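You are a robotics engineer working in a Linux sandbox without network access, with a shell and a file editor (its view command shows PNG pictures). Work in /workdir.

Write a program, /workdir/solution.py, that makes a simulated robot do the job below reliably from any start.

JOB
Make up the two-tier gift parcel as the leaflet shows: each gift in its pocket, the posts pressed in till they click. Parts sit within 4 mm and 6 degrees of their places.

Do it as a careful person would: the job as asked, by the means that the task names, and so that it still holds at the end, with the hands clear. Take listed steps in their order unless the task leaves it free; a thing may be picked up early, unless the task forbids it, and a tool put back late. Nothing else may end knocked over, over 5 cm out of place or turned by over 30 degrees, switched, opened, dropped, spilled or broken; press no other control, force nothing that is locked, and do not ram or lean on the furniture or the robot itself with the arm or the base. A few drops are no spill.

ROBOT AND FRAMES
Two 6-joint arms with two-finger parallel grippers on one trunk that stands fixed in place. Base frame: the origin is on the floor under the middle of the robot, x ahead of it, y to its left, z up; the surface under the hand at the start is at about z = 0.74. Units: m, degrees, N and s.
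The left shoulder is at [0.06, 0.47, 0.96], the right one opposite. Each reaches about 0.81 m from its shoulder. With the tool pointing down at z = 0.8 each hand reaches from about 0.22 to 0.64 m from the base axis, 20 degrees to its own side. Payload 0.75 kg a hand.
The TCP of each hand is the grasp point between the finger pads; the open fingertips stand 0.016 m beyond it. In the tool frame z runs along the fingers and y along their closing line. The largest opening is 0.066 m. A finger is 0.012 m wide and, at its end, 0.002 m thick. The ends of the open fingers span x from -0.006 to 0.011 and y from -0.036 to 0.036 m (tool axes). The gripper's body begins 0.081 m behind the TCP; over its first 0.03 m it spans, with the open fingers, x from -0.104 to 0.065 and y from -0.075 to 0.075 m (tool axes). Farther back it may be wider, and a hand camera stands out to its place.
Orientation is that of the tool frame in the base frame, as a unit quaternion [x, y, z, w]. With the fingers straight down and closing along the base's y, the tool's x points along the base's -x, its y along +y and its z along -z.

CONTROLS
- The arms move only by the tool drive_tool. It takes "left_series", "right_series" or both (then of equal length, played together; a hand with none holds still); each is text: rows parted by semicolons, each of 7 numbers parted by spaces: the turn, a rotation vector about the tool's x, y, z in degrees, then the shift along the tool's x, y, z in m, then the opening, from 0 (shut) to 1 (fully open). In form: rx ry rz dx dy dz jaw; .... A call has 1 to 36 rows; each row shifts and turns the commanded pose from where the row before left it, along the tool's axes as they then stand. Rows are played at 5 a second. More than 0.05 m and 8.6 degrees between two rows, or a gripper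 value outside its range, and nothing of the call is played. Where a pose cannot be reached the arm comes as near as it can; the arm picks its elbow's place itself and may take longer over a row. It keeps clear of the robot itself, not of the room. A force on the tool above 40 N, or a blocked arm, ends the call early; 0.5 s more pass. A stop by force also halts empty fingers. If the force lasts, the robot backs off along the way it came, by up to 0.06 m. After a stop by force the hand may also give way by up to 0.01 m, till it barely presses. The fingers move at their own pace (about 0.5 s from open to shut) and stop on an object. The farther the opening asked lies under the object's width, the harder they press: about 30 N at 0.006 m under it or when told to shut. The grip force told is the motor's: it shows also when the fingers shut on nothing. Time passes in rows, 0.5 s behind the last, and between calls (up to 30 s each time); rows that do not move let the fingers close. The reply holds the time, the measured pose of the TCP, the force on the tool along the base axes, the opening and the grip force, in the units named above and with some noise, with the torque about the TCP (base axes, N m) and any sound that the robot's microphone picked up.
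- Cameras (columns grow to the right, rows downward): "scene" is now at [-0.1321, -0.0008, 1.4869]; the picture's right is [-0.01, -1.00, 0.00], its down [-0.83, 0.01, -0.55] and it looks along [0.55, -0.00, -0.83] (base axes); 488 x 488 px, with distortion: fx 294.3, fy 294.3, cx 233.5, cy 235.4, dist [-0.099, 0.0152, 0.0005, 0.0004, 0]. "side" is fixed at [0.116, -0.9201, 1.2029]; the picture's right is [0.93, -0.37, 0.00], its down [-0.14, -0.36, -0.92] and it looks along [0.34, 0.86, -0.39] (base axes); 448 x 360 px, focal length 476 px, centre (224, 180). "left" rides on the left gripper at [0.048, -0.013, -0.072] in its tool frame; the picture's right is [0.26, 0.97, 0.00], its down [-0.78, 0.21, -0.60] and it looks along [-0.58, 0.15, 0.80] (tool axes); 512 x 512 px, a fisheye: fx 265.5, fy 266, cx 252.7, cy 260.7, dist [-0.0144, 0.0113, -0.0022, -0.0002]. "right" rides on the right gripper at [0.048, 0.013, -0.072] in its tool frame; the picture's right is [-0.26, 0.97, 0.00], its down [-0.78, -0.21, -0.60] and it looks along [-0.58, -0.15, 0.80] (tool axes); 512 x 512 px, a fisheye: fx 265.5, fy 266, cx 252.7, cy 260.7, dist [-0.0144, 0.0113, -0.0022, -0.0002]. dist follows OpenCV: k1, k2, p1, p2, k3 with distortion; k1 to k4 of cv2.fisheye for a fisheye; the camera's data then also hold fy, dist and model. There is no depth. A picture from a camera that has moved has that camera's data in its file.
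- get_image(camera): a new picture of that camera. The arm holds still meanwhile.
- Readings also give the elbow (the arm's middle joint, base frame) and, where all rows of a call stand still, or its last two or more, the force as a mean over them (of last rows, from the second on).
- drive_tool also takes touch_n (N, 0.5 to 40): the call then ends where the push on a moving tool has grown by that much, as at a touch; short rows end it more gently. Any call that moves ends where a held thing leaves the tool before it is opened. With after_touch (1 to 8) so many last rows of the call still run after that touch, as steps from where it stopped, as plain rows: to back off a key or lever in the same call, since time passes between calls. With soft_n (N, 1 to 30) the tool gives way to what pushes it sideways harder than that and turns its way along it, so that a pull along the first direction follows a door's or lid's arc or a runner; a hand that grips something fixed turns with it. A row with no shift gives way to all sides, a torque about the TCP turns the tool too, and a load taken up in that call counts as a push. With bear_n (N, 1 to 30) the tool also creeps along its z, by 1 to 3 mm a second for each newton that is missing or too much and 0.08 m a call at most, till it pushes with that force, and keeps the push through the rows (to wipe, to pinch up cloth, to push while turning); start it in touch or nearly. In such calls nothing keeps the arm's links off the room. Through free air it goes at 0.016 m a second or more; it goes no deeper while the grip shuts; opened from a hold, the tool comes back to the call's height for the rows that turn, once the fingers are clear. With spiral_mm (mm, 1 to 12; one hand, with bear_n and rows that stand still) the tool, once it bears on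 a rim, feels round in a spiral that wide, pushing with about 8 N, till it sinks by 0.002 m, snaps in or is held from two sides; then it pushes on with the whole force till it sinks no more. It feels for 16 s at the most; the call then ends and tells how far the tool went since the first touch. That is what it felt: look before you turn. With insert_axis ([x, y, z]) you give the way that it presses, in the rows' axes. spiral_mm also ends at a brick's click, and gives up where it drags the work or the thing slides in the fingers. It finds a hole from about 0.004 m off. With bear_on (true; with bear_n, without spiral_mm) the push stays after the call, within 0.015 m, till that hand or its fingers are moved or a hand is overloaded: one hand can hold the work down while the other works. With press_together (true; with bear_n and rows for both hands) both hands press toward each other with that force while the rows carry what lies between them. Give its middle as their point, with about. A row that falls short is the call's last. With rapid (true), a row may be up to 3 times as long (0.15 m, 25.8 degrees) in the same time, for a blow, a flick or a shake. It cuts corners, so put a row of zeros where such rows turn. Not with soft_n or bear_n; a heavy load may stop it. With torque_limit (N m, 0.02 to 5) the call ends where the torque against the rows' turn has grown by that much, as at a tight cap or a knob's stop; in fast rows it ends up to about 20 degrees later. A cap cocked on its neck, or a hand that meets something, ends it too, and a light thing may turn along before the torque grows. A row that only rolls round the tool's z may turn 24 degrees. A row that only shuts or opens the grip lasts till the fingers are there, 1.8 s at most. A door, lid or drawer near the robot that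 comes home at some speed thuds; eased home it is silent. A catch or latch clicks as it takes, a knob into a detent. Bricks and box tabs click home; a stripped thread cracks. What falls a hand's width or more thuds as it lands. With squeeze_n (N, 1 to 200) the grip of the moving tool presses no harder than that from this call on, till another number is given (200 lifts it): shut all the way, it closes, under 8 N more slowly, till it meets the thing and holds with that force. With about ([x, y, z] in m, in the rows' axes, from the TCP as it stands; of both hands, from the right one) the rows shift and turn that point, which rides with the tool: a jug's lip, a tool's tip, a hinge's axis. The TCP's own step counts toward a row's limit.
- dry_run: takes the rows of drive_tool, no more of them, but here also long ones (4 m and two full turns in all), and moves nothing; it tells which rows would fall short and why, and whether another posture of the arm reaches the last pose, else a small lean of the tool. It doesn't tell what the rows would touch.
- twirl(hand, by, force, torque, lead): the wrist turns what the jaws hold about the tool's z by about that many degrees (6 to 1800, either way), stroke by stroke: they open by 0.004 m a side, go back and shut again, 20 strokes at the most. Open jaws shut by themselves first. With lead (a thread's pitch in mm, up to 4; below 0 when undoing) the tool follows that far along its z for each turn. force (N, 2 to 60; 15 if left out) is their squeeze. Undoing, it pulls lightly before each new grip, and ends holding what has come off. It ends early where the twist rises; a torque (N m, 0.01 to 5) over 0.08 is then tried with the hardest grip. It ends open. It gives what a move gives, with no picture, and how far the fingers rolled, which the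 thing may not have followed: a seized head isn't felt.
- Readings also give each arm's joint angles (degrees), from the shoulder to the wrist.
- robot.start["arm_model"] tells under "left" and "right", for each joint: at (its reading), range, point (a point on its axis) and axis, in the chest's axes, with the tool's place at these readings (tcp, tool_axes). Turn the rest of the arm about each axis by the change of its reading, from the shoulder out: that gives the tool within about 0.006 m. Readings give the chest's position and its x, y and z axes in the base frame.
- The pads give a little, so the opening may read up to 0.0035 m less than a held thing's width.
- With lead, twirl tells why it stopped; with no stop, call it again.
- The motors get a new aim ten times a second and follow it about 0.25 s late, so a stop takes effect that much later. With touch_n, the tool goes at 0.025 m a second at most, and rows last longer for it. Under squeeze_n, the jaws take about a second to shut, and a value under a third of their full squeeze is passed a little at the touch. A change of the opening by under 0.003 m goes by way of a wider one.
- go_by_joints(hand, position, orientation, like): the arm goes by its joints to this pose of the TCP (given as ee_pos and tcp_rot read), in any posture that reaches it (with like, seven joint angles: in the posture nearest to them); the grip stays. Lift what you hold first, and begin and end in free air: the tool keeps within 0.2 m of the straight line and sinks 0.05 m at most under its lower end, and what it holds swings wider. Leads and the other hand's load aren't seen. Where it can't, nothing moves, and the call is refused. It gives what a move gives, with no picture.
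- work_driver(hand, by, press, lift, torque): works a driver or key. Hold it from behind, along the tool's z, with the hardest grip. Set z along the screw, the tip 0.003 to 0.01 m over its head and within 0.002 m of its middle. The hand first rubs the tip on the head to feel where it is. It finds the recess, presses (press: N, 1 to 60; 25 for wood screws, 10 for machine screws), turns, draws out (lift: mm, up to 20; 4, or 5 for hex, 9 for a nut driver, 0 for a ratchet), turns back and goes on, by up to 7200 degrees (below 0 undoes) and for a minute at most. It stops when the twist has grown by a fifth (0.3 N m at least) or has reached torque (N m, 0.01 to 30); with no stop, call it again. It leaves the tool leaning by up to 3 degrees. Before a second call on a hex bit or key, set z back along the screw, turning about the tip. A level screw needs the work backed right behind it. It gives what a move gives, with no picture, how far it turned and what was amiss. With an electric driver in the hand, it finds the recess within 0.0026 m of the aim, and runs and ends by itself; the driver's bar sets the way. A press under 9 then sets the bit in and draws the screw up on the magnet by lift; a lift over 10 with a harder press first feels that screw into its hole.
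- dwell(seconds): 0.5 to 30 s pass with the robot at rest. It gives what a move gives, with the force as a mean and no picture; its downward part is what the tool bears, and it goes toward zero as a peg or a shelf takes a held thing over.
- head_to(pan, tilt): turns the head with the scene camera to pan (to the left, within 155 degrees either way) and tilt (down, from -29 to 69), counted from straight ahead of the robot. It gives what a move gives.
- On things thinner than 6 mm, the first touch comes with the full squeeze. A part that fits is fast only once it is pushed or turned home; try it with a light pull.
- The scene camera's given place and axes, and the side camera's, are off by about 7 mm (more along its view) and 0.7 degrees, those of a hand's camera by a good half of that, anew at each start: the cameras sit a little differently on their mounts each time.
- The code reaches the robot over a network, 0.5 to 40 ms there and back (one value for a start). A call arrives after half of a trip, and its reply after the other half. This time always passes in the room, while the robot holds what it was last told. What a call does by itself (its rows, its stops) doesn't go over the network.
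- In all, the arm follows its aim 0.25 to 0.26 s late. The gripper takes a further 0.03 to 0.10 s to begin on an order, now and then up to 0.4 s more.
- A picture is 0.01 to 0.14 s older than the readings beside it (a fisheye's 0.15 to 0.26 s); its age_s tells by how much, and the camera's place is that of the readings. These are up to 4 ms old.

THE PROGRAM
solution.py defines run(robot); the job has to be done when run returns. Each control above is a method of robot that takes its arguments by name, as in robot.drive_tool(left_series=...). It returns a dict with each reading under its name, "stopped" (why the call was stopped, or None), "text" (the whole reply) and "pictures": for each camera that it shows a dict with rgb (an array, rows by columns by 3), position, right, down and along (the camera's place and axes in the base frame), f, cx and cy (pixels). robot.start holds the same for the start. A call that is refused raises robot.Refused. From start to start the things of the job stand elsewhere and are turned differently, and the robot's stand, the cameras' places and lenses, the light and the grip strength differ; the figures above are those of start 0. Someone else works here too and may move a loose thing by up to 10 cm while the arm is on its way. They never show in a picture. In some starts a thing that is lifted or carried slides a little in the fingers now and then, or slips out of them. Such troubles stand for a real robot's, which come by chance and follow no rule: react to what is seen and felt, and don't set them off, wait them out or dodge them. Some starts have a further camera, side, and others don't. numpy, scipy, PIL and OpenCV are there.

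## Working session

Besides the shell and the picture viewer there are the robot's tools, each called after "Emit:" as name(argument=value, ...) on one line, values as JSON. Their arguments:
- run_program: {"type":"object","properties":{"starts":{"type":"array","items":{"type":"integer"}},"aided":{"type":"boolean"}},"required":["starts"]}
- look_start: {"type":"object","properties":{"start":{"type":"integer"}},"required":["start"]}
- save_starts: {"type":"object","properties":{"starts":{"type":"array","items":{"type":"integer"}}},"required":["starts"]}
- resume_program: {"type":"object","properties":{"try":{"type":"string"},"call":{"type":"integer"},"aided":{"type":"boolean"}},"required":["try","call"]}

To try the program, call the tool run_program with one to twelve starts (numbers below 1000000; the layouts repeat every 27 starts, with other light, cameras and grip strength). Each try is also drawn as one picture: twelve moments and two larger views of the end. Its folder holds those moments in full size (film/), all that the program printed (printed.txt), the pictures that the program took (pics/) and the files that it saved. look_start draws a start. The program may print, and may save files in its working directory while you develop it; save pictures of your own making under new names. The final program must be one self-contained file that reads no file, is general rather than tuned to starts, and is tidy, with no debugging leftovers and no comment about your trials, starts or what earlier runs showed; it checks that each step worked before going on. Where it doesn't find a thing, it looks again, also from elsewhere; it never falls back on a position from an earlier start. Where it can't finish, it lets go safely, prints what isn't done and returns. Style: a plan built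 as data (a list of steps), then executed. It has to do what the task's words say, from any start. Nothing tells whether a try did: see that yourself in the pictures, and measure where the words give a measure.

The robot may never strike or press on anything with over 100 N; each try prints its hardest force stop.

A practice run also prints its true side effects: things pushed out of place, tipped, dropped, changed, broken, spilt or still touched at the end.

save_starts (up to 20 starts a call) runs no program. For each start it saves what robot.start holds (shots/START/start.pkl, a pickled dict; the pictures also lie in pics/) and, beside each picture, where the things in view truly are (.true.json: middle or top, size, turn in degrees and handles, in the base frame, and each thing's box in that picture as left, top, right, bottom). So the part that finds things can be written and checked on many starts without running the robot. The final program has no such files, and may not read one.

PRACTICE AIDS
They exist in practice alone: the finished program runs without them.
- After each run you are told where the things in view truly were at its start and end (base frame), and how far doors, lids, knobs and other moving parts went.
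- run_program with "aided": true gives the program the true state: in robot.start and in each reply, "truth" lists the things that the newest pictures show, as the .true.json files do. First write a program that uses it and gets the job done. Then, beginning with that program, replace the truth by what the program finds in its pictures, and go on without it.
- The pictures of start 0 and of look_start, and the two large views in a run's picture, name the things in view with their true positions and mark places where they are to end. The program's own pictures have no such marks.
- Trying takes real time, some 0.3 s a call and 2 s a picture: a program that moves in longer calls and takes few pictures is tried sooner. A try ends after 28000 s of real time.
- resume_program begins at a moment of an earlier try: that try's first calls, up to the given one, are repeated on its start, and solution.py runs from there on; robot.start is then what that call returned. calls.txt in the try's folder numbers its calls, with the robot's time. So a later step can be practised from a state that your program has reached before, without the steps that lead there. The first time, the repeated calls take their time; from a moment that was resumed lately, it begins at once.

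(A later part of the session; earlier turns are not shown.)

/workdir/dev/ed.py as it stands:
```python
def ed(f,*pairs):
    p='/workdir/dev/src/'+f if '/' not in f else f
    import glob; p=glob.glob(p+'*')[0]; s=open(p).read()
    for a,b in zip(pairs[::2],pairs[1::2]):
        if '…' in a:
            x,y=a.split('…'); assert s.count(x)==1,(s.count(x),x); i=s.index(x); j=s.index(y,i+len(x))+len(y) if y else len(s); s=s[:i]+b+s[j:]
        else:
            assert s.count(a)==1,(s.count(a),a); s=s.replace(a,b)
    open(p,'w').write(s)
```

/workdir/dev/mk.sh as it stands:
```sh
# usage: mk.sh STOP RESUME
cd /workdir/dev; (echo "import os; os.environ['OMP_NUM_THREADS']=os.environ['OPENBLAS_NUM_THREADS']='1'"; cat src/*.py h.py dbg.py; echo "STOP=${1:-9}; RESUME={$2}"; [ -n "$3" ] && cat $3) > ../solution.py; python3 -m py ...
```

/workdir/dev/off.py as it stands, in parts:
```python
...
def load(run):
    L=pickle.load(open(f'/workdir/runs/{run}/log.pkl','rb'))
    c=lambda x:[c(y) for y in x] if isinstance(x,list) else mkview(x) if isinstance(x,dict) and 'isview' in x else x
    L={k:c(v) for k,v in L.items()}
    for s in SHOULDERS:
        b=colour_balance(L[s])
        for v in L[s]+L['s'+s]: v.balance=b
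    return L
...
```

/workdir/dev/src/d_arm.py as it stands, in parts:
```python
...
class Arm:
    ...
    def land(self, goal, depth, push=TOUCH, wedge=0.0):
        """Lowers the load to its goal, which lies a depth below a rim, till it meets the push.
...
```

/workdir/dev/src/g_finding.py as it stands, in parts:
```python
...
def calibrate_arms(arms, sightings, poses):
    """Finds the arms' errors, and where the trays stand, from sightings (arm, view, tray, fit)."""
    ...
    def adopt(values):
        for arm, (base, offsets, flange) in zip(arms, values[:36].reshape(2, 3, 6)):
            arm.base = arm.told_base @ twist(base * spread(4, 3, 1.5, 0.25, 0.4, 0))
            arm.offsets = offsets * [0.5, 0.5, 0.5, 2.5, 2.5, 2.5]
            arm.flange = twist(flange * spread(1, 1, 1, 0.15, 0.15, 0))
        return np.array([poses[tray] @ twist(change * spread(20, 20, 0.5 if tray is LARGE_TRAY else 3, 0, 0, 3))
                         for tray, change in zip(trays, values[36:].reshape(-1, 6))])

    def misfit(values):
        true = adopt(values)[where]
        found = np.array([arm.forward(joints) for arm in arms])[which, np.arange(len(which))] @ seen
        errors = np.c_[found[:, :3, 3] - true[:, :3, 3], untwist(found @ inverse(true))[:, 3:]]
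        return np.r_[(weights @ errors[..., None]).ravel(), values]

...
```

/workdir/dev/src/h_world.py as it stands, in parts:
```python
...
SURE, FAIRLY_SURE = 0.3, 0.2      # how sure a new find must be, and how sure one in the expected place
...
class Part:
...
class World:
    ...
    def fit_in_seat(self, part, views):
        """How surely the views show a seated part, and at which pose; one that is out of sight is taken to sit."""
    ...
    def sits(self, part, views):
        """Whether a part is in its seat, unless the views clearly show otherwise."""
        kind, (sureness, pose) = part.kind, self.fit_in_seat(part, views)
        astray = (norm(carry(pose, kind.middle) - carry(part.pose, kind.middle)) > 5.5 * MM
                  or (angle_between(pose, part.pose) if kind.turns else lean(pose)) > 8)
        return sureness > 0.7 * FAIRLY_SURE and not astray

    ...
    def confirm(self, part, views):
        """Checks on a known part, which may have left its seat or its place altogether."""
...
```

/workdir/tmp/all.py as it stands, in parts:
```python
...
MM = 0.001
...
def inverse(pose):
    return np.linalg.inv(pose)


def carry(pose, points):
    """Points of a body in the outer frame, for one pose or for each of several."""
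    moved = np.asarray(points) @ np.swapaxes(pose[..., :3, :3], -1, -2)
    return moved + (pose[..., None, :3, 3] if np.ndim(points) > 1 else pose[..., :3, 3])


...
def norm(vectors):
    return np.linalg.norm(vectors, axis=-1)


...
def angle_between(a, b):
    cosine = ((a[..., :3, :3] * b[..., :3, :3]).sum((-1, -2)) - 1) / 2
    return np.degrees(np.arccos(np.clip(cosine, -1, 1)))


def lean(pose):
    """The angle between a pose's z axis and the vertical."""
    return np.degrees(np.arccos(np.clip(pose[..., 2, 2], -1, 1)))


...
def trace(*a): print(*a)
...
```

```bash
cd /workdir/dev; cat src/g_finding.py
```

```text
# ---------------------------------------------------------------- finding things

MAP_PITCH = 3 * MM
MAP_XS, MAP_YS = np.arange(0.1, 0.92, MAP_PITCH), np.arange(-0.75, 0.75, MAP_PITCH)
BOARD = 8 * MM
GIFT_BOARD = Solid(block((-160, 160), (-130, 130), (-8, 0)), pitch=0.1)
PARTS_BOARD = Solid(block((-160, 160), (-140, 140), (-8, 0)), pitch=0.1)
HOLDERS = Solid(block((9, 42), (-38, 133), (0, 14)), block((15, 36), (-138, -52), (0, 10)),
                block((107, 134), (98, 126), (0, 17)), block((107, 134), (-126, -98), (0, 17)), pitch=0.1)
HOLDER_PLACES = {POST: block([25], (-22, 24, 70, 116), [0]), SIGN: block([25], [-95], [0]), ARCH: block([120], [0], [0])}
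LEAFLET = Solid(np.vstack([block((2, 265), (-213, 213), [0]), block([120], (-213, 213), [275])]), pitch=0.1)
WALLS = Solid(*(block((-600, 600), (700 * side, 1000 * side), (0, 900)) for side in (-1, 1)), pitch=0.5)


def match(image, points, signs, yaws, height):
    """The level pose at which a pattern of signed points best fits a map of the table, with its score."""
    half, best = int(norm(points).max() / MAP_PITCH) + 1, (-np.inf, None)
    image = np.float32(image).reshape(len(MAP_XS), len(MAP_YS))
    for yaw in yaws:
        template = np.zeros((2 * half + 1,) * 2, np.float32)
        np.add.at(template, tuple(np.round(carry(turn("z", yaw), points)[:, :2].T / MAP_PITCH).astype(int) + half), signs)
        _, score, _, (j, i) = cv2.minMaxLoc(cv2.filter2D(image, -1, template, borderType=cv2.BORDER_CONSTANT))
        best = max(best, (score / abs(signs).sum(), shift(MAP_XS[i], MAP_YS[j], height) @ turn("z", yaw)), key=first)
    return best


def match_rectangle(image, xs, ys, yaws, height, band=9):
    """The pose of a rectangle that is high in the map just inside its outline, and low just outside."""
    points = grid(*(np.arange(low - band + 0.5, high + band) for low, high in (xs, ys)), [0])
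    inside = np.min([points[:, 0] - xs[0], xs[1] - points[:, 0], points[:, 1] - ys[0], ys[1] - points[:, 1]], axis=0)
    return match(image, points[inside < band] * MM, np.sign(inside[inside < band]), yaws, height)[1]


def mosaic(views, height):
    """The colours of a level plane: the median over the views that show it from near."""
    points = grid(MAP_XS, MAP_YS, [height])
    colours, counts = np.full((len(views), len(points), 3), 255, np.uint8), 0
    for layer, view in zip(colours, views):
        pixels = view.project(points)
        seen = (sample(view.open, pixels) > 0) & (norm(points - view.eye) < 0.55)
        layer[seen], counts = sample(view.rgb, pixels[seen]), counts + seen
    median = np.sort(colours, axis=0)[counts // 2, np.arange(len(points))] * (counts > 0)[:, None]
    return np.float32(median).reshape(len(MAP_XS), len(MAP_YS), 3)


def find_fixtures(views):
    """The boards, their holders, the leaflet and what may stand at the table's ends; and the pose of the table's near edge."""
    colours = mosaic(views, TABLE + BOARD)
    wood, paleness = likeness(colours, "wood"), np.log(colours[..., 1:].mean(-1) + 5)
    around = cv2.GaussianBlur(paleness * wood, (0, 0), 6) / (cv2.GaussianBlur(wood, (0, 0), 6) + 1e-6)
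    relief, yaws = np.clip(paleness - around, -0.12, 0.12) * wood, np.arange(-12, 12.1, 0.75)
    gift_board = match_rectangle(relief * (MAP_YS > -0.05), (-160, 160), (-130, 130), yaws, TABLE + BOARD)
    parts_board = match_rectangle(relief * (MAP_YS < 0.0), (-160, 160), (-140, 140), yaws, TABLE + BOARD)
    colours = mosaic(views, TABLE)
    tint, seen = (1 - colours.min(-1) / (colours.max(-1) + 1)) * likeness(colours, "wood"), colours.any(-1)
    bare = np.clip(5 * tint / np.median(tint[tint > 0.1]) - 3.2, -1, 1) * seen
    x, y, _ = (gift_board + parts_board)[:3, 3] / 2
    behind = np.outer(MAP_XS > x + 0.172, abs(MAP_YS - y) < 0.32)
    leaflet = match_rectangle(np.where(behind, -bare, -1), (0, 400), (-210, 210), 1.5 * yaws, TABLE, band=21)
    edge = match_rectangle(bare * (abs(MAP_XS - x + 0.23) < 0.07)[:, None], (0, 400), (-450, 450), yaws[12:-12], TABLE, band=15)
    return {GIFT_BOARD: gift_board, PARTS_BOARD: parts_board, HOLDERS: parts_board, LEAFLET: leaflet,
            WALLS: shift(x, y, TABLE)}, edge


def match_tray(views, tray, height, yaws, bodies):
    """The level pose at which a tray best explains the green in the views, with its score."""
    points = grid(MAP_XS, MAP_YS, [height])
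    seen = np.array([view.sees(points, [*bodies, *view.own_hand()]) for view in views])
    votes = np.array([2 * greenness(sample(view.rgb, view.project(points))) - 1 for view in views])
    votes = (votes * seen).sum(0) / np.maximum(seen.sum(0), 1)
    return match(votes, *tray.pattern(FROM_ABOVE, MAP_PITCH / 2), yaws, height)


def spot_tray(view, tray, height, bodies):
    """The rough pose of a tray in a view of the whole table."""
    score, pose = match_tray([view], tray, height, range(0, 360, 4), bodies)
    if score < 0.3:
        raise Trouble(f"the {tray.name} is not in sight")
    fits = [fit(tray, pose @ turn("z", flip), [view], spread(8, 8, 5, 0.7, 0.7, 4), (3, 2, 2)) for flip in (0, 180)]
    pose = level(max(fits, key=lambda found: found.matched).pose)
    return shift(z=height - pose[2, 3]) @ pose


def sight_tray(view, tray, pose):
    """Fits a tray in a view whose camera may point some degrees off."""
    points, signs = tray.pattern(carry(inverse(pose), view.eye), 6 * MM)
    seen = view.sees(carry(pose, points), view.own_hand())
    green = cv2.GaussianBlur(2 * greenness(view.rgb.astype(np.float32)) - 1, (0, 0), 3)
    swing = grid(np.arange(-10.5, 10.6, 1.5), np.arange(-10.5, 10.6, 1.5), (-4, 0, 4)).T
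    poses = view.pose @ turn("x", swing[0]) @ turn("y", swing[1]) @ turn("z", swing[2]) @ inverse(view.pose) @ pose
    scores = sample(green, view.project(carry(poses, points[seen]))) @ signs[seen]
    return fit(tray, poses[scores.argmax()], [view], spread(30, 30, 30, 8, 8, 8), (8, 6, 4, 2, 2))


def in_sight(view, kind, pose, bodies):
    """The share of a part that a view can show."""
    return view.sees(carry(pose, kind.skin[:20]), [*bodies, *view.own_hand()]).mean()


def best_views(views, kind, pose, bodies, count=6):
    """The views that show most of a part, and show it largest."""
    worth = [in_sight(view, kind, pose, bodies) ** 2 / max(norm(view.eye - pose[:3, 3]), 0.2) for view in views]
    return [views[index] for index in np.argsort(worth)[::-1][:count] if worth[index] >= 0.3 * max(worth)]


def votes_for(kind, rest, ground, views):
    """For each place on a map of the ground, how well the views agree on a patch of the part's paint above it."""
    middle = kind.resting(rest, (0, 0, 0))[2, 3]
    span = 0.3 * np.ptp(carry(rest, kind.pieces[0] if kind is ARCH else kind.corners)[:, 2])
    points = ground + grid([0], [0], [middle - span, middle, middle + span])[:, None, None]
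    shown, total = 0, 3.0
    for view in views:
        pixels = view.project(points)
        weights = sample(view.open, pixels) / np.maximum(norm(points - view.eye), 0.25) ** 2
        shown = shown + sample(view.painted(kind.paints[0], bool(kind.seal)), pixels) / 255 * weights
        total = total + weights
    votes, size = (shown / total).mean(0), np.median(np.ptp(kind.pieces[0], axis=0)) / (ground[1, 0, 0] - ground[0, 0, 0])
    return cv2.GaussianBlur(votes, (0, 0), 0.25 * size) - cv2.GaussianBlur(votes, (0, 0), size + 1)


def turn_seal_up(kind, pose, views, bodies):
    """Turns the pose end over end if the gold seal shows at its foot, or is missing at its top."""
    evidence = 3 * pose[2, 2]
    for view, end in itertools.product(views, (1, -1)):
        points = carry(pose, block((-4, 0, 4), (-4, 0, 4), [end * kind.seal / MM]))
        sight = view.eye - points.mean(0)
        facing = end * unit(sight) @ pose[:3, 2]
        if facing > 0.2 and view.sees(points, [*bodies, *view.own_hand()]).all():
            gold = likeness(sample(view.rgb, view.project(points)), "gold", view.balance).mean()
            evidence += end * np.clip(6 * gold - 0.5, -1, 1) * facing / norm(sight)
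    return pose if evidence >= 0 else pose @ turn("y", 180)


def plausibility(kind, pose):
    """Less than 1 for a part that leans, or that lies on a narrow side."""
    flat = kind.flat_side(pose)
    return (1.0 if flat @ pose[2, :3] > 0.997 else 0.8) * (0.8 if kind.turns == 2 and flat[0] else 1.0)


def refine(kind, pose, views, bodies, doubt=spread(8, 8, 4, 8, 8, 15), reaches=(7, 5, 3, 2, 2), needs=8, **options):
    """Fits a part from a rough pose; gives how sure the find is, which needs some edge points, and the pose."""
    found = fit(kind, pose, views, doubt, reaches, bodies, **options)
    refine.note = fit.note  #D
    check = fit(kind, found.pose, found.views, doubt * 1e-3, (5,), bodies)
    filling = max(kind.filling(found.pose, found.views, bodies), 0)
    return check.quality * filling * (check.matched >= needs), found.pose


def track(kind, pose, views, bodies, doubts, lead=1.15, **options):
    """Fits a part with the first of several growing doubts, unless a larger one suits the views better by a clear lead."""
    best = refine(kind, pose, views, bodies, doubts[0], **options)
    track.loose = 0  #D
    for rank, doubt in enumerate(doubts[1:], 1):
        found = refine(kind, pose, views, bodies, doubt, (18, 14, 10, 7, 4, 3, 2), 60, **options)
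        if found[0] > lead ** rank * best[0] + 0.03:
            best = found
            track.loose = rank  #D
    return best


def find_in_hand(kind, pose, tool, views, bodies):
    """Seeks a held part that has slid or swung far between the fingers; gives how sure the find is, and the pose."""
    x, z, swing = grid(np.arange(-24, 25, 6) * MM, np.arange(-18, 31, 6) * MM, range(-80, 81, 10)).T
    poses = tool @ turn("y", swing) @ shift(x, 0, z) @ inverse(tool) @ pose
    return refine(kind, poses[kind.filling(poses, views).argmax()], views, bodies, spread(5, 1, 5, 2, 8, 2), needs=40, axes=tool)


def climb(kind, pose, views, tip):
    """Shifts a resting part, and tips it in steps of some degrees, till it best fills its paint; gives the filling and the pose."""
    ground = carry(pose, kind.corners)[:, 2].min()
    for scale in (1, 1, 0.7, 0.5, 0.3) if tip else (0.8, 0.4):
        x, y, rx, ry, rz = (scale * np.r_[np.zeros((1, 5)), np.random.randn(90, 5)] * [4 * MM, 4 * MM, tip, tip, 8]).T
        poses = shift(*pose[:3, 3]) @ shift(x, y) @ turn("x", rx) @ turn("y", ry) @ turn("z", rz) @ shift(*-pose[:3, 3]) @ pose
        poses[:, 2, 3] += ground - carry(poses, kind.corners)[..., 2].min(1)
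        scores = kind.filling(poses, views)
        pose = poses[scores.argmax()]
    return scores.max(), pose


def examine(kind, place, views, bodies):
    """How sure it is that a part rests about the given place, and its pose there."""
    views = best_views(views, kind, kind.resting(UPRIGHT, place), bodies)
    steps = np.linspace(-0.5, 0.5, 7) * min(norm(kind.corners[:, :2]).max() + 0.008, 0.05)
    x, y, yaw = grid(steps, steps, np.arange(0, 360, 15)).T
    guesses = []
    for rest in kind.rests + [LEANING] * (kind in GIFTS):
        chosen = yaw < (360 / (kind.turns or 360) if abs(rest[2, 2]) > 0.9 else 180 if kind.seal and rest is not LEANING else 360)
        poses = shift(*place) @ shift(x[chosen], y[chosen]) @ turn("z", yaw[chosen]) @ kind.resting(rest, (0, 0, 0))
        scores = kind.filling(poses, views)
        guesses += [(*climb(kind, poses[scores.argmax()], views, tip), tip) for tip in (0, 7)
                    if scores.max() > 0.15 and (tip or rest is not LEANING)]
    floor = max([0.3] + [score - 0.15 for score, _, _ in guesses])
    finds = [refine(kind, pose, views, bodies, spread(8, 8, 4, tip + 1, tip + 1, 15)) for score, pose, tip in guesses if score > floor]
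    sureness, pose = max([(sureness * plausibility(kind, pose), pose) for sureness, pose in finds], key=first, default=(0.0, None))
    return sureness, turn_seal_up(kind, pose, views, bodies) if kind.seal and sureness else pose


# ---------------------------------------------------------------- calibration

BLIND_HEIGHT, BLIND_REACH = 0.93, (0.68, 0.585)      # where the hands keep till they know what stands on the table


def calibration_postures(arm, target, count):
    """Postures in which the fingers point at the target, as unlike each other as can be."""
    distance, tilt, sway, roll = grid((0.18, 0.23, 0.28, 0.33), range(0, 61, 15), (-25, 0, 25), range(-60, 61, 30)).T
    poses = (shift(*target) @ turn("z", heading(target - arm.shoulder)) @ turn("y", 180 - tilt)
             @ turn("x", sway) @ turn("z", roll) @ shift(z=-distance))
    hand = carry(poses, np.r_[HAND_BODY.corners, np.zeros((1, 3))])
    joints = arm.solve(poses[arm.reaches(poses) & (hand[..., 2].min(1) > BLIND_HEIGHT) & (abs(hand[..., :2]) < BLIND_REACH).all((1, 2))])
    scaled = joints / (joints.std(0) + 3)
    chosen = [norm(scaled - scaled.mean(0)).argmin()]
    while len(chosen) < min(count, len(joints)):
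        chosen.append(norm(scaled[:, None] - scaled[chosen]).min(1).argmax())
    return joints[chosen]


def colour_balance(views):
    """The gains at which a camera shows the table top in its usual colour."""
    pixels = np.vstack([view.rgb[::6, ::6].reshape(-1, 3) for view in views])
    pixels = pixels[likeness(pixels, "wood") > 0.5]
    darker = pixels[np.argsort(pixels[:, 1])[len(pixels) // 5:len(pixels) // 2]]
    return np.array([154, 122, 88]) / np.median(darker, axis=0)


def calibrate_mount(arm, views):
    """Finds the camera's place on the hand from the edges of the fingertips."""
    steady = copy.copy(views[0])
    steady.rgb = np.mean([view.rgb for view in views], axis=0).astype(np.float32)
    steady.pose, steady.tool = arm.told_mount, None
    tips = FingerTips(np.mean([view.width for view in views]))
    fits = [fit(tips, shift(*start), [steady], spread(8, 8, 12, 0.5, 0.5, 0.5), (14, 9, 5, 3, 2))
            for start in grid((-6, 0, 6), (-6, 0, 6), (-8, 0, 8)) * MM]
    found = max(fits, key=lambda each: each.matched)
    arm.mount = inverse(found.pose) @ arm.told_mount
    return found


def calibrate_arms(arms, sightings, poses):
    """Finds the arms' errors, and where the trays stand, from sightings (arm, view, tray, fit)."""
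    trays, data = list(poses), []
    for arm, view, tray, found in sightings:
        scatter = inverse(found.information) + np.diag(spread(0.3, 0.3, 0.3, 0.06, 0.06, 0.06) ** 2)
        data.append((arms.index(arm), view.joints, trays.index(tray), arm.mount @ inverse(view.pose) @ found.pose,
                     np.linalg.cholesky(inverse(scatter)).T))
    which, joints, where, seen, weights = map(np.array, zip(*data))

    def adopt(values):
        for arm, (base, offsets, flange) in zip(arms, values[:36].reshape(2, 3, 6)):
            arm.base = arm.told_base @ twist(base * spread(4, 3, 1.5, 0.25, 0.4, 0))
            arm.offsets = offsets * [0.5, 0.5, 0.5, 2.5, 2.5, 2.5]
            arm.flange = twist(flange * spread(1, 1, 1, 0.15, 0.15, 0))
        return np.array([poses[tray] @ twist(change * spread(20, 20, 0.5 if tray is LARGE_TRAY else 3, 0, 0, 3))
                         for tray, change in zip(trays, values[36:].reshape(-1, 6))])

    def misfit(values):
        true = adopt(values)[where]
        found = np.array([arm.forward(joints) for arm in arms])[which, np.arange(len(which))] @ seen
        errors = np.c_[found[:, :3, 3] - true[:, :3, 3], untwist(found @ inverse(true))[:, 3:]]
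        return np.r_[(weights @ errors[..., None]).ravel(), values]

    values = least_squares(misfit, np.zeros(36 + 6 * len(trays))).x
    result = least_squares(misfit, values, loss="soft_l1", f_scale=2.0)
    return dict(zip(trays, adopt(result.x))), result
```

```bash
cd /workdir/dev; cat src/f_kinds.py
```

```text
# ---------------------------------------------------------------- the kinds of parts

# Ranges of hue, saturation and value, each with how much it counts.
PAINTS = {
    "green": [((54, 132), (0.2, 0.56), (0.1, 1.1), 1), ((60, 118), (0.25, 0.7), (0.1, 1.1), 1)],
    "brown": [((10, 24), (0.26, 0.8), (0.06, 0.75), 1), ((14, 32), (0.52, 0.82), (0.06, 0.4), 1)],
    "purple": [((-105, -38), (0.17, 0.7), (0.06, 1.1), 1), ((-105, 8), (0.15, 0.55), (0.08, 0.5), 0.8)],
    "blue": [((-160, -110), (0.12, 0.9), (0.1, 1.1), 1)],
    "pink": [((-40, -3), (0.12, 0.56), (0.22, 1.1), 1), ((-40, 16), (0.15, 0.54), (0.22, 1.1), 0.8)],
    "orange": [((19, 32), (0.62, 1.1), (0.28, 1.1), 1), ((19, 40), (0.48, 1.1), (0.9, 1.1), 0.9)],
    "red": [((-8, 15), (0.56, 1.1), (0.1, 1.1), 1), ((-6, 6), (0.3, 1.1), (0.45, 1.1), 0.9)],
    "yellow": [((32, 62), (0.68, 1.1), (0.2, 1.1), 1), ((37, 62), (0.4, 1.1), (0.8, 1.1), 1)],
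    "cream": [((0, 70), (-0.1, 0.35), (0.3, 1.1), 1)],
    "gold": [((36, 65), (0.38, 0.78), (0.3, 1.1), 1), ((42, 65), (0.2, 0.78), (0.6, 1.1), 1)],
    "wine": [((-3, 18), (0.42, 0.9), (0.1, 1.1), 1)],
    "bamboo": [((31, 46), (0.48, 0.74), (0.16, 1.1), 1), ((38, 52), (0.42, 0.72), (0.5, 1.1), 1)],
    "cane": [((28, 40), (0.47, 0.68), (0.25, 1.1), 1), ((28, 50), (0.38, 0.68), (0.7, 1.1), 0.7)],
    "wood": [((22, 62), (0.14, 0.56), (0.2, 1.1), 1)],
}
UPRIGHT, LEANING, ON_FACE, ON_SIDE, ON_HEAD = np.eye(4), turn("x", 45), turn("x", 90), turn("y", 90), turn("x", 180)
ALL_ROUND = range(-180, 180, 6)
FLAT_TILTS = np.arange(42, 67, 6)
FROM_ABOVE = np.array([0, 0, 9.0])


def likeness(rgb, paint, balance=1.0):
    """From 0 to 1, how much colours look like a paint. The balance undoes the camera's cast."""
    flat = np.r_[np.zeros((1, 3)), rgb.reshape(-1, 3)] / 255
    hue, saturation, value = cv2.cvtColor(np.float32([flat * balance]), cv2.COLOR_RGB2HSV)[0].T
    channels, best = ((hue + 180) % 360 - 180, saturation, np.where(flat[:, 0] > 0.97, 1, np.minimum(value, 1))), 0
    for *ranges, worth in PAINTS[paint]:
        for values, (low, high), softness in zip(channels, ranges, (5, 0.08, 0.08)):
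            worth = np.minimum(worth, np.minimum(values - low, high - values) / softness + 0.5)
        best = np.maximum(best, worth)
    return best[1:].reshape(rgb.shape[:-1])


@dataclass(eq=False)
class Grasp:
    pose: np.ndarray        # of the tool, in the part's frame
    width: float
    opening: float
    cost: float
    skew: float = 0.0       # how far the fingers stand askew to the part, which only does to draw it nearer


def pinches(width, places, tilts, yaws=(0,), backs=(0,), gap=7, cost=0.0, axes=UPRIGHT):
    """Grasps at places in a part, tilted about the closing line and drawn back along the fingers."""
    return [Grasp(shift(*np.multiply(place, MM)) @ axes @ turn("z", yaw) @ turn("y", 180 - tilt) @ shift(-PAD_MIDDLE, 0, -back * MM),
                  width * MM, min((width + 2 * gap) * MM, OPENING), cost + 0.04 * back)
            for place, tilt, yaw, back in itertools.product(places, tilts, yaws, backs)]


class Kind(Solid):
    """A kind of part, with the ways in which it can rest and be held."""

    def __init__(self, name, pieces, weight, turns, grasps, rests, pitch=3 * MM):
        super().__init__(*pieces, pitch=pitch)
        self.name, self.weight, self.rests = name, weight, rests
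        self.turns = turns          # in how many turns about z it looks the same; 0 if it is round
        self.symmetries = turn("z", np.linspace(0, 360, turns or 24, endpoint=False))
        self.foot, self.middle = -self.corners[:, 2].min(), (self.corners.min(0) + self.corners.max(0)) / 2
        self.grasps = [grasp for grasp in grasps if self.distance(carry(grasp.pose, BODY_SKIN)).min() > 6 * MM]
        self.shell = self.surface(10 * MM)

    def flat_side(self, pose):
        """The direction in the part that would point up, if it fell flat from a pose."""
        up = pose[2, :3]
        return unit(up * [1, 1, 0]) if not self.turns and abs(up[2]) < 0.5 else np.sign(up) * (abs(up) == abs(up).max())

    def resting(self, rest, place):
        """The pose of a rest with the lowest point at the given place."""
        return shift(*place) @ shift(z=-carry(rest, self.corners)[:, 2].min()) @ rest


class Painted(Kind):
    """A kind of part that is known by the paints of its pieces."""

    SWELL = 0.7

    def __init__(self, name, painted, weight, turns, grasps, rests, bands=(), seal=0.0):
        super().__init__(name, [piece for _, piece in painted], weight, turns, grasps, rests)
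        self.paints = np.array([paint for paint, _ in painted])
        self.bands = bands          # rings (radius, z, way) where the first paint gives way to another
        self.seal = seal * MM       # z of the gold seal that marks the top
        outward = unit(self.one_side + self.other_side)
        exposed = (self.distance(self.points + 0.5 * MM * outward) > 0) & (self.points[:, 2] > (bands[-1][1] * MM if bands else -1))
        self.probes = np.random.default_rng(0).permutation(np.flatnonzero(exposed))[:90]
        edge, outward, share = self.points[self.probes], outward[self.probes], np.linspace(0, 1, len(self.probes))[:, None]
        self.skin = edge - outward * (2 * MM + 0.15 * np.ptp(self.corners, axis=0).min() * share)
        self.halo = edge + outward * (3 * MM + 9 * MM * share)

    def outline(self, eye):
        edges = [super().outline(eye)]
        for radius, z, way in self.bands:
            points = (ring(radius, 32) + [0, 0, z]) * MM
            points = points[(unit(eye - points) * ring(1, 32)).sum(1) > 0.3]
            outward = np.tile([0, 0, way], (len(points), 1))
            edges.append((points, unit(np.cross(points, outward)), outward, np.zeros(len(points), int)))
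        return [np.concatenate(column) for column in zip(*edges)]

    def contrast(self, view, profiles, pieces):
        trust = np.zeros((len(profiles), profiles.shape[1] - 4))
        for paint in set(self.paints[pieces]):
            chosen = self.paints[pieces] == paint
            like = np.pad(cv2.blur(likeness(profiles[chosen], paint, view.balance), (5, 1)), ((0, 0), (4, 4)), "edge")
            trust[chosen] = 0.08 + 0.92 * like[:, :-12] * (1 - 0.7 * like[:, 12:])
        return norm(across(profiles)), trust

    def filling(self, poses, views, bodies=()):
        """For each pose, the share of the part that the views show in its paint, less that of its surroundings."""
        points, shown, total = np.array([carry(poses, self.skin), carry(poses, self.halo)]), 0, 1.0
        sides = [side[self.probes] @ np.swapaxes(poses[..., :3, :3], -1, -2) for side in (self.one_side, self.other_side)]
        for view in views:
            pixels, sight = view.project(points), unit(view.eye - points[0])
            one, other = ((sight * side).sum(-1) for side in sides)
            front = np.maximum(one, other) > -0.3 * (not self.seal)
            weights = [front, front & (np.minimum(one, other) < 0.3 * (not self.seal))] * sample(view.open, pixels)
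            if bodies:
                weights = weights * view.sees(points, bodies)
            like = sample(view.painted(self.paints[0], bool(self.seal)), pixels)
            for paint in set(self.paints) - {self.paints[0]}:
                like[0] = np.maximum(like[0], sample(view.painted(paint), pixels[0]) * (self.paints[self.piece[self.probes]] == paint))
            shown, total = shown + (like * weights).sum(-1) / 255, total + weights.sum(-1)
        inside, around = shown / total
        return inside - 0.8 * around


@dataclass(frozen=True)
class Hollow:
    """A pocket or a hole in a tray; it is round unless it has a second half width."""
    x: float
    y: float
    half_x: float
    half_y: float = 0.0

    @property
    def shows_floor(self):
        return (self.half_y or self.half_x) > 10

    def holds(self, points, margin=0.0):
        away = abs(points[:, :2] / MM - [self.x, self.y])
        if self.half_y:
            return (away < np.add([self.half_x, self.half_y], margin)).all(1)
        return norm(away) < self.half_x + margin

    def rim(self):
        """Points on the rim, and the directions into the hollow."""
        if self.half_y:
            halves, points, inward = np.array([self.half_x, self.half_y, 0]), [], []
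            for axis, side in itertools.product((0, 1), (-1, 1)):
                count = int(min(halves[1 - axis] / 2.5, 36))
                for along in np.linspace(-0.85, 0.85, count) if count > 1 else [0]:
                    points.append(halves * (side * np.eye(3)[axis] + along * np.eye(3)[1 - axis]))
                    inward.append(-side * np.eye(3)[axis])
        else:
            points = ring(self.half_x, 32 if self.shows_floor else 12)
            inward = -unit(points)
        return (np.array(points) + [self.x, self.y, 0]) * MM, np.array(inward)


class Tray(Kind):
    """A rattan tray with a green insert; the origin is the middle of the insert's top."""

    TO_FLOOR, TO_SHADE, TO_RATTAN = range(3)
    SWELL = 0.001

    def __init__(self, name, half_x, half_y, foot, depth, hollows, weight, grasps):
        xs, ys, zs = np.array([half_x, half_x + 7]), np.array([half_y, half_y + 7]), (-foot, 32 - foot)
        super().__init__(name, [block((-half_x, half_x), (-half_y, half_y), (-foot, 0)),
                                *(block(side * xs, (-ys[1], ys[1]), zs) for side in (-1, 1)),
                                *(block((-xs[1], xs[1]), side * ys, zs) for side in (-1, 1))],
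                         weight, 1, grasps, [UPRIGHT], pitch=12 * MM)
        self.insert, self.hollows, self.depth = Hollow(0, 0, half_x, half_y), hollows, depth * MM
        self.rims = {hollow: hollow.rim() for hollow in (self.insert, *hollows)}
        self.skin = block(np.linspace(-half_x, half_x, 5), np.linspace(-half_y, half_y, 4), [3]) * 0.9

    def outline(self, eye):
        def at_height(points, z):
            return points + (eye - points) * ((z - points[:, 2]) / (eye[2] - points[:, 2]))[:, None]

        points, inward = self.rims[self.insert]
        edges = [(points, -inward, self.TO_RATTAN)]
        for hollow in self.hollows:
            points, inward = self.rims[hollow]
            if hollow.shows_floor:
                floor = points - [0, 0, self.depth]
                over_floor = hollow.holds(at_height(points, -self.depth), -1.5)
                over_wall = ((eye - points) * inward).sum(1) > 0.2 * eye[2]
                in_sight = hollow.holds(at_height(floor, 0), -3)
                edges += [(points[over_floor], inward[over_floor], self.TO_FLOOR),
                          (points[over_wall], inward[over_wall], self.TO_SHADE),
                          (floor[in_sight], inward[in_sight], self.TO_FLOOR)]
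            else:
                edges.append((points, inward, self.TO_SHADE))
        points, outward = np.vstack([edge[0] for edge in edges]), np.vstack([edge[1] for edge in edges])
        kinds = np.concatenate([np.full(len(edge[0]), edge[2]) for edge in edges])
        seen = self.insert.holds(at_height(points, 8 * MM), -2.5)
        return points[seen], np.cross(outward[seen], [0, 0, 1]), outward[seen], kinds[seen]

    def contrast(self, view, profiles, kinds):
        change, to_shade = across(profiles), (kinds == self.TO_SHADE)[:, None]
        return (np.where(to_shade, -change[..., 1], change[..., 0]),
                np.where(to_shade, greenness(profiles[:, :-4]), 1.0))

    def pattern(self, eye, pitch):
        """Points in the plane of the insert, with 1 where green is seen and -1 where it is not."""
        xs, ys = (np.arange(-n, n + 1) * pitch for n in (int((self.insert.half_x + 15) * MM / pitch),
                                                         int((self.insert.half_y + 15) * MM / pitch)))
        points = grid(xs, ys, [0.0])
        below = points + (points - eye) * self.depth / eye[2]
        green = self.insert.holds(points)
        for hollow in self.hollows:
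            if hollow.shows_floor:
                green &= ~(hollow.holds(points) & hollow.holds(below))
        return points, np.where(green, 1.0, -1.0)

    def filling(self, pose, views, bodies=()):
        """The share of the insert that the views show green."""
        points, signs = self.pattern(FROM_ABOVE, 6 * MM)
        points = carry(pose, points[(signs > 0) & self.insert.holds(points, -12)])
        greens = [greenness(sample(view.rgb, view.project(points)))[view.sees(points, [*bodies, *view.own_hand()])]
                  for view in views]
        return np.concatenate([[0], *greens]).mean()


def carton(name, paint, width, depth, height, weight):
    box, square = block(*np.outer([width, depth, height], [-0.5, 0.5])), width == depth
    places, ends = [(0, 0, height / 2 - 16)], [(side * (width / 2 - 13), 0, height / 2 - 14) for side in (-1, 1)]
    grasps = pinches(depth, places, ALL_ROUND, backs=(0, 6, 11))
    grasps += pinches(depth, [(0, 0, 19 - height / 2)], range(60, 301, 6), backs=(6,), cost=1.0)
    if square:
        grasps += pinches(height, [(0, 0, 0), (0, 0, 5)], range(-60, 61, 10), backs=(3, 9), cost=1.0, axes=ON_FACE)
    else:
        grasps += pinches(width, places, ALL_ROUND, (90,), backs=(0, 6, 12), cost=0.8)
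        grasps += pinches(depth, ends, range(-60, 61, 6), cost=1.0)
    return Painted(name, [(paint, box)], weight, 4 if square else 2, grasps,
                   [UPRIGHT, ON_FACE] + [ON_SIDE] * (not square), seal=height / 2)


def jar(name, paint):
    shoulder = np.vstack([drum(21.7, 3, 11, 32), drum(19, 15, 17, 32)[32:]])
    painted = [(paint, drum(20.2, 17, 28, 32)), (paint, shoulder), ("cream", drum(21.9, -16, 3, 32)),
               (paint, drum(21.5, -28, -16, 32))]
    grasps = pinches(44, [(0, 0, 11)], ALL_ROUND) + pinches(43, [(0, 0, 14)], [*FLAT_TILTS, *-FLAT_TILTS], backs=(9,), cost=1.5)
    return Painted(name, painted, 0.9, 0, grasps, [UPRIGHT, ON_FACE, ON_HEAD], bands=((21.9, 3, -1), (21.9, -16, 1)))


def hoop():
    """The pieces of the arch on both sides of its grip, which is at the origin."""
    angles = np.radians(np.linspace(0, 78, 9))
    spine = np.r_[[[112, 0, -96.5]], np.c_[112 * np.cos(angles), 0 * angles, 50 * np.sin(angles) - 50]] * MM
    slopes = np.r_[0, np.degrees(np.arctan2(112 * np.sin(angles), 50 * np.cos(angles)))]
    rings = carry(shift(*spine.T) @ turn("y", -slopes), ring(4.3, 12) * MM)
    return [("cane", np.vstack(pair) * [side, 1, 1]) for side in (-1, 1) for pair in zip(rings, rings[1:])]


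CARTON_POCKETS = [Hollow(x, 35, 29.15, 18.2) for x in (-66, 0, 66)]
JAR_POCKETS = [Hollow(x, -48, 23.15) for x in (-90, -30, 30, 90)]
POST_HOLES = [Hollow(x, y, 5.05) for x in (-112, 112) for y in (7, 63)]
LARGE_TRAY = Tray("large tray", 127.7, 82.9, 21, 16.6, CARTON_POCKETS + JAR_POCKETS + POST_HOLES, 4.7,
                  pinches(7.7, [(-33, 31, 3), (33, 31, 3)], range(-30, 31, 6), (90, 270), gap=8))

SWEET_POCKETS = [Hollow(x, 12, 15.1, 15.1) for x in (-76, -38, 0, 38, 76)]
PEG_HOLES = [Hollow(x, y, 4.55) for x in (-112, 112) for y in (-28, 28)]
ARCH_HOLES = [Hollow(x, 0, 5.6) for x in (-112, 112)]
SLOT = Hollow(0, -30, 36, 2.4)
SMALL_TRAY = Tray("small tray", 127.8, 45.7, 19, 14.6, SWEET_POCKETS + PEG_HOLES + ARCH_HOLES + [SLOT], 2.7,
                  pinches(45.8, [(0, 12, 4.5)], range(-24, 25, 6), (90, 270))
                  + pinches(49.6, [(0, -28, 4.5)], range(-24, 25, 6), (0, 180)))

TEA = carton("tea carton", "green", 56, 34, 76, 0.5)
COFFEE = carton("coffee carton", "brown", 56, 34, 76, 0.5)
DATES = carton("date carton", "purple", 56, 34, 76, 0.5)
JAM, HONEY = jar("jam jar", "red"), jar("honey jar", "yellow")
BLUE, PINK, ORANGE = (carton(paint + " sweet carton", paint, 28, 28, 54, 0.2) for paint in ("blue", "pink", "orange"))
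GIFTS = (TEA, COFFEE, DATES, JAM, HONEY, BLUE, PINK, ORANGE)
POST = Painted("post", [("bamboo", drum(6.5, -38, 40.5)), ("bamboo", drum(3.5, 40.5, 65)), ("bamboo", drum(4.3, -52, -38))],
               0.1, 0, pinches(13, [(0, 0, 30)], range(-132, 133, 6), gap=6), [UPRIGHT, ON_FACE])
SIGN = Painted("sign", [("wine", block((-35, 35), (-1.5, 1.5), (-23, 23)))], 0.1, 2,
               pinches(3, [(0, 0, 15)], range(-60, 61, 6), backs=(0, 5, 10), gap=5)
               + pinches(3, [(22, 0, 15)], range(-60, 61, 6), backs=(0, 5), gap=5, cost=0.7), [UPRIGHT, ON_FACE])
ARCH = Painted("arch", [("gold", carry(ON_SIDE, drum(7.5, -24, 24)))] + hoop(), 0.3, 2,
               [grasp for roll in (0, -10, 10, -20, 20)
                for grasp in pinches(13, [(0, 0, 0)], range(-60, 61, 6), gap=9, cost=abs(roll) / 25, axes=turn("x", roll))],
               [UPRIGHT, ON_FACE])
```

```bash
cd /workdir/dev; cat > e1.py <<'EOF'
from ed import ed
ed('j_', 'wedge=0.8', 'wedge=1.2',
'''            for part in parts:
                if not self.world.sits(part, views):
                    raise''', '''            for part in parts:
                self.world.confirm(part, views)
                if not part.seat:
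                    raise''',
'''        short = arm.land(goal, depth)
        trace('  set down, short %.1f'%(short*1e3))  #D
''', '''        arm.land(goal, depth)
        trace('  set down, short %.1f'%((arm.load.pose-goal)[2,3]*1e3))  #D
''',
'''        poses, result = calibrate_arms(self.arms, sightings, poses)
        trace('  calibrated',len(sightings),'rms %.2f'%np.sqrt((result.fun**2).mean()),*[a.offsets for a in self.arms])  #D
        self.world.parts = [Part(tray, pose) for tray, pose in poses.items()]
''','''        self.world.parts = [Part(tray, pose) for tray, pose in calibrate_arms(self.arms, sightings, poses)]
''')
ed('g_', '''    result = least_squares(misfit, values, loss="soft_l1", f_scale=2.0)
    return dict(zip(trays, adopt(result.x))), result
''','''    values = least_squares(misfit, values, loss="soft_l1", f_scale=2.0).x
    trace('  calibrated',len(sightings),'rms %.2f'%np.sqrt((misfit(values)**2).mean()),*[a.offsets for a in arms])  #D
    return zip(trays, adopt(values))
''',
'''    found = max(fits, key=lambda each: each.matched)
    arm.mount = inverse(found.pose) @ arm.told_mount
    return found
''','''    arm.mount = inverse(max(fits, key=lambda found: found.matched).pose) @ arm.told_mount
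''')
ed('h_', '''        kind, (sureness, pose) = part.kind, self.fit_in_seat(part, views)…first)[1])
''', '''        sureness, pose = self.fit_in_seat(part, views)
        mark, slack = (np.zeros(3), 3.8 * MM) if part.seat.wedge else (part.kind.middle, 5.5 * MM)
        angle = angle_between(pose, part.pose) if part.kind.turns else lean(pose)
        return sureness > 0.7 * FAIRLY_SURE and norm(carry(pose, mark) - carry(part.pose, mark)) < slack and angle < 8
''')
EOF
python3 e1.py; grep -n "calibrate_arms\|calibrate_mount" *.py src/*.py | cut -c1-150; sh mk.sh 99 ""
```

```text
calib.py:65:def calibrate_mount(arm, views):
calib.py:78:def calibrate_arms(arms, sightings, poses):
e1.py:14:'''        poses, result = calibrate_arms(self.arms, sightings, poses)
e1.py:17:''','''        self.world.parts = [Part(tray, pose) for tray, pose in calibrate_arms(self.arms, sightings, poses)]
x1.py:26:        f=calibrate_mount(a,V); print('mount',untwist(f.pose)*[1000,1000,1000,57,57,57],f.matched,f.expected)
x1.py:29:    poses,res=calibrate_arms(arms,S,poses)
src/g_finding.py:226:def calibrate_mount(arm, views):
src/g_finding.py:237:def calibrate_arms(arms, sightings, poses):
src/j_packer.py:146:            calibrate_mount(arm, views)
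src/j_packer.py:150:        self.world.parts = [Part(tray, pose) for tray, pose in calibrate_arms(self.arms, sightings, poses)]
```

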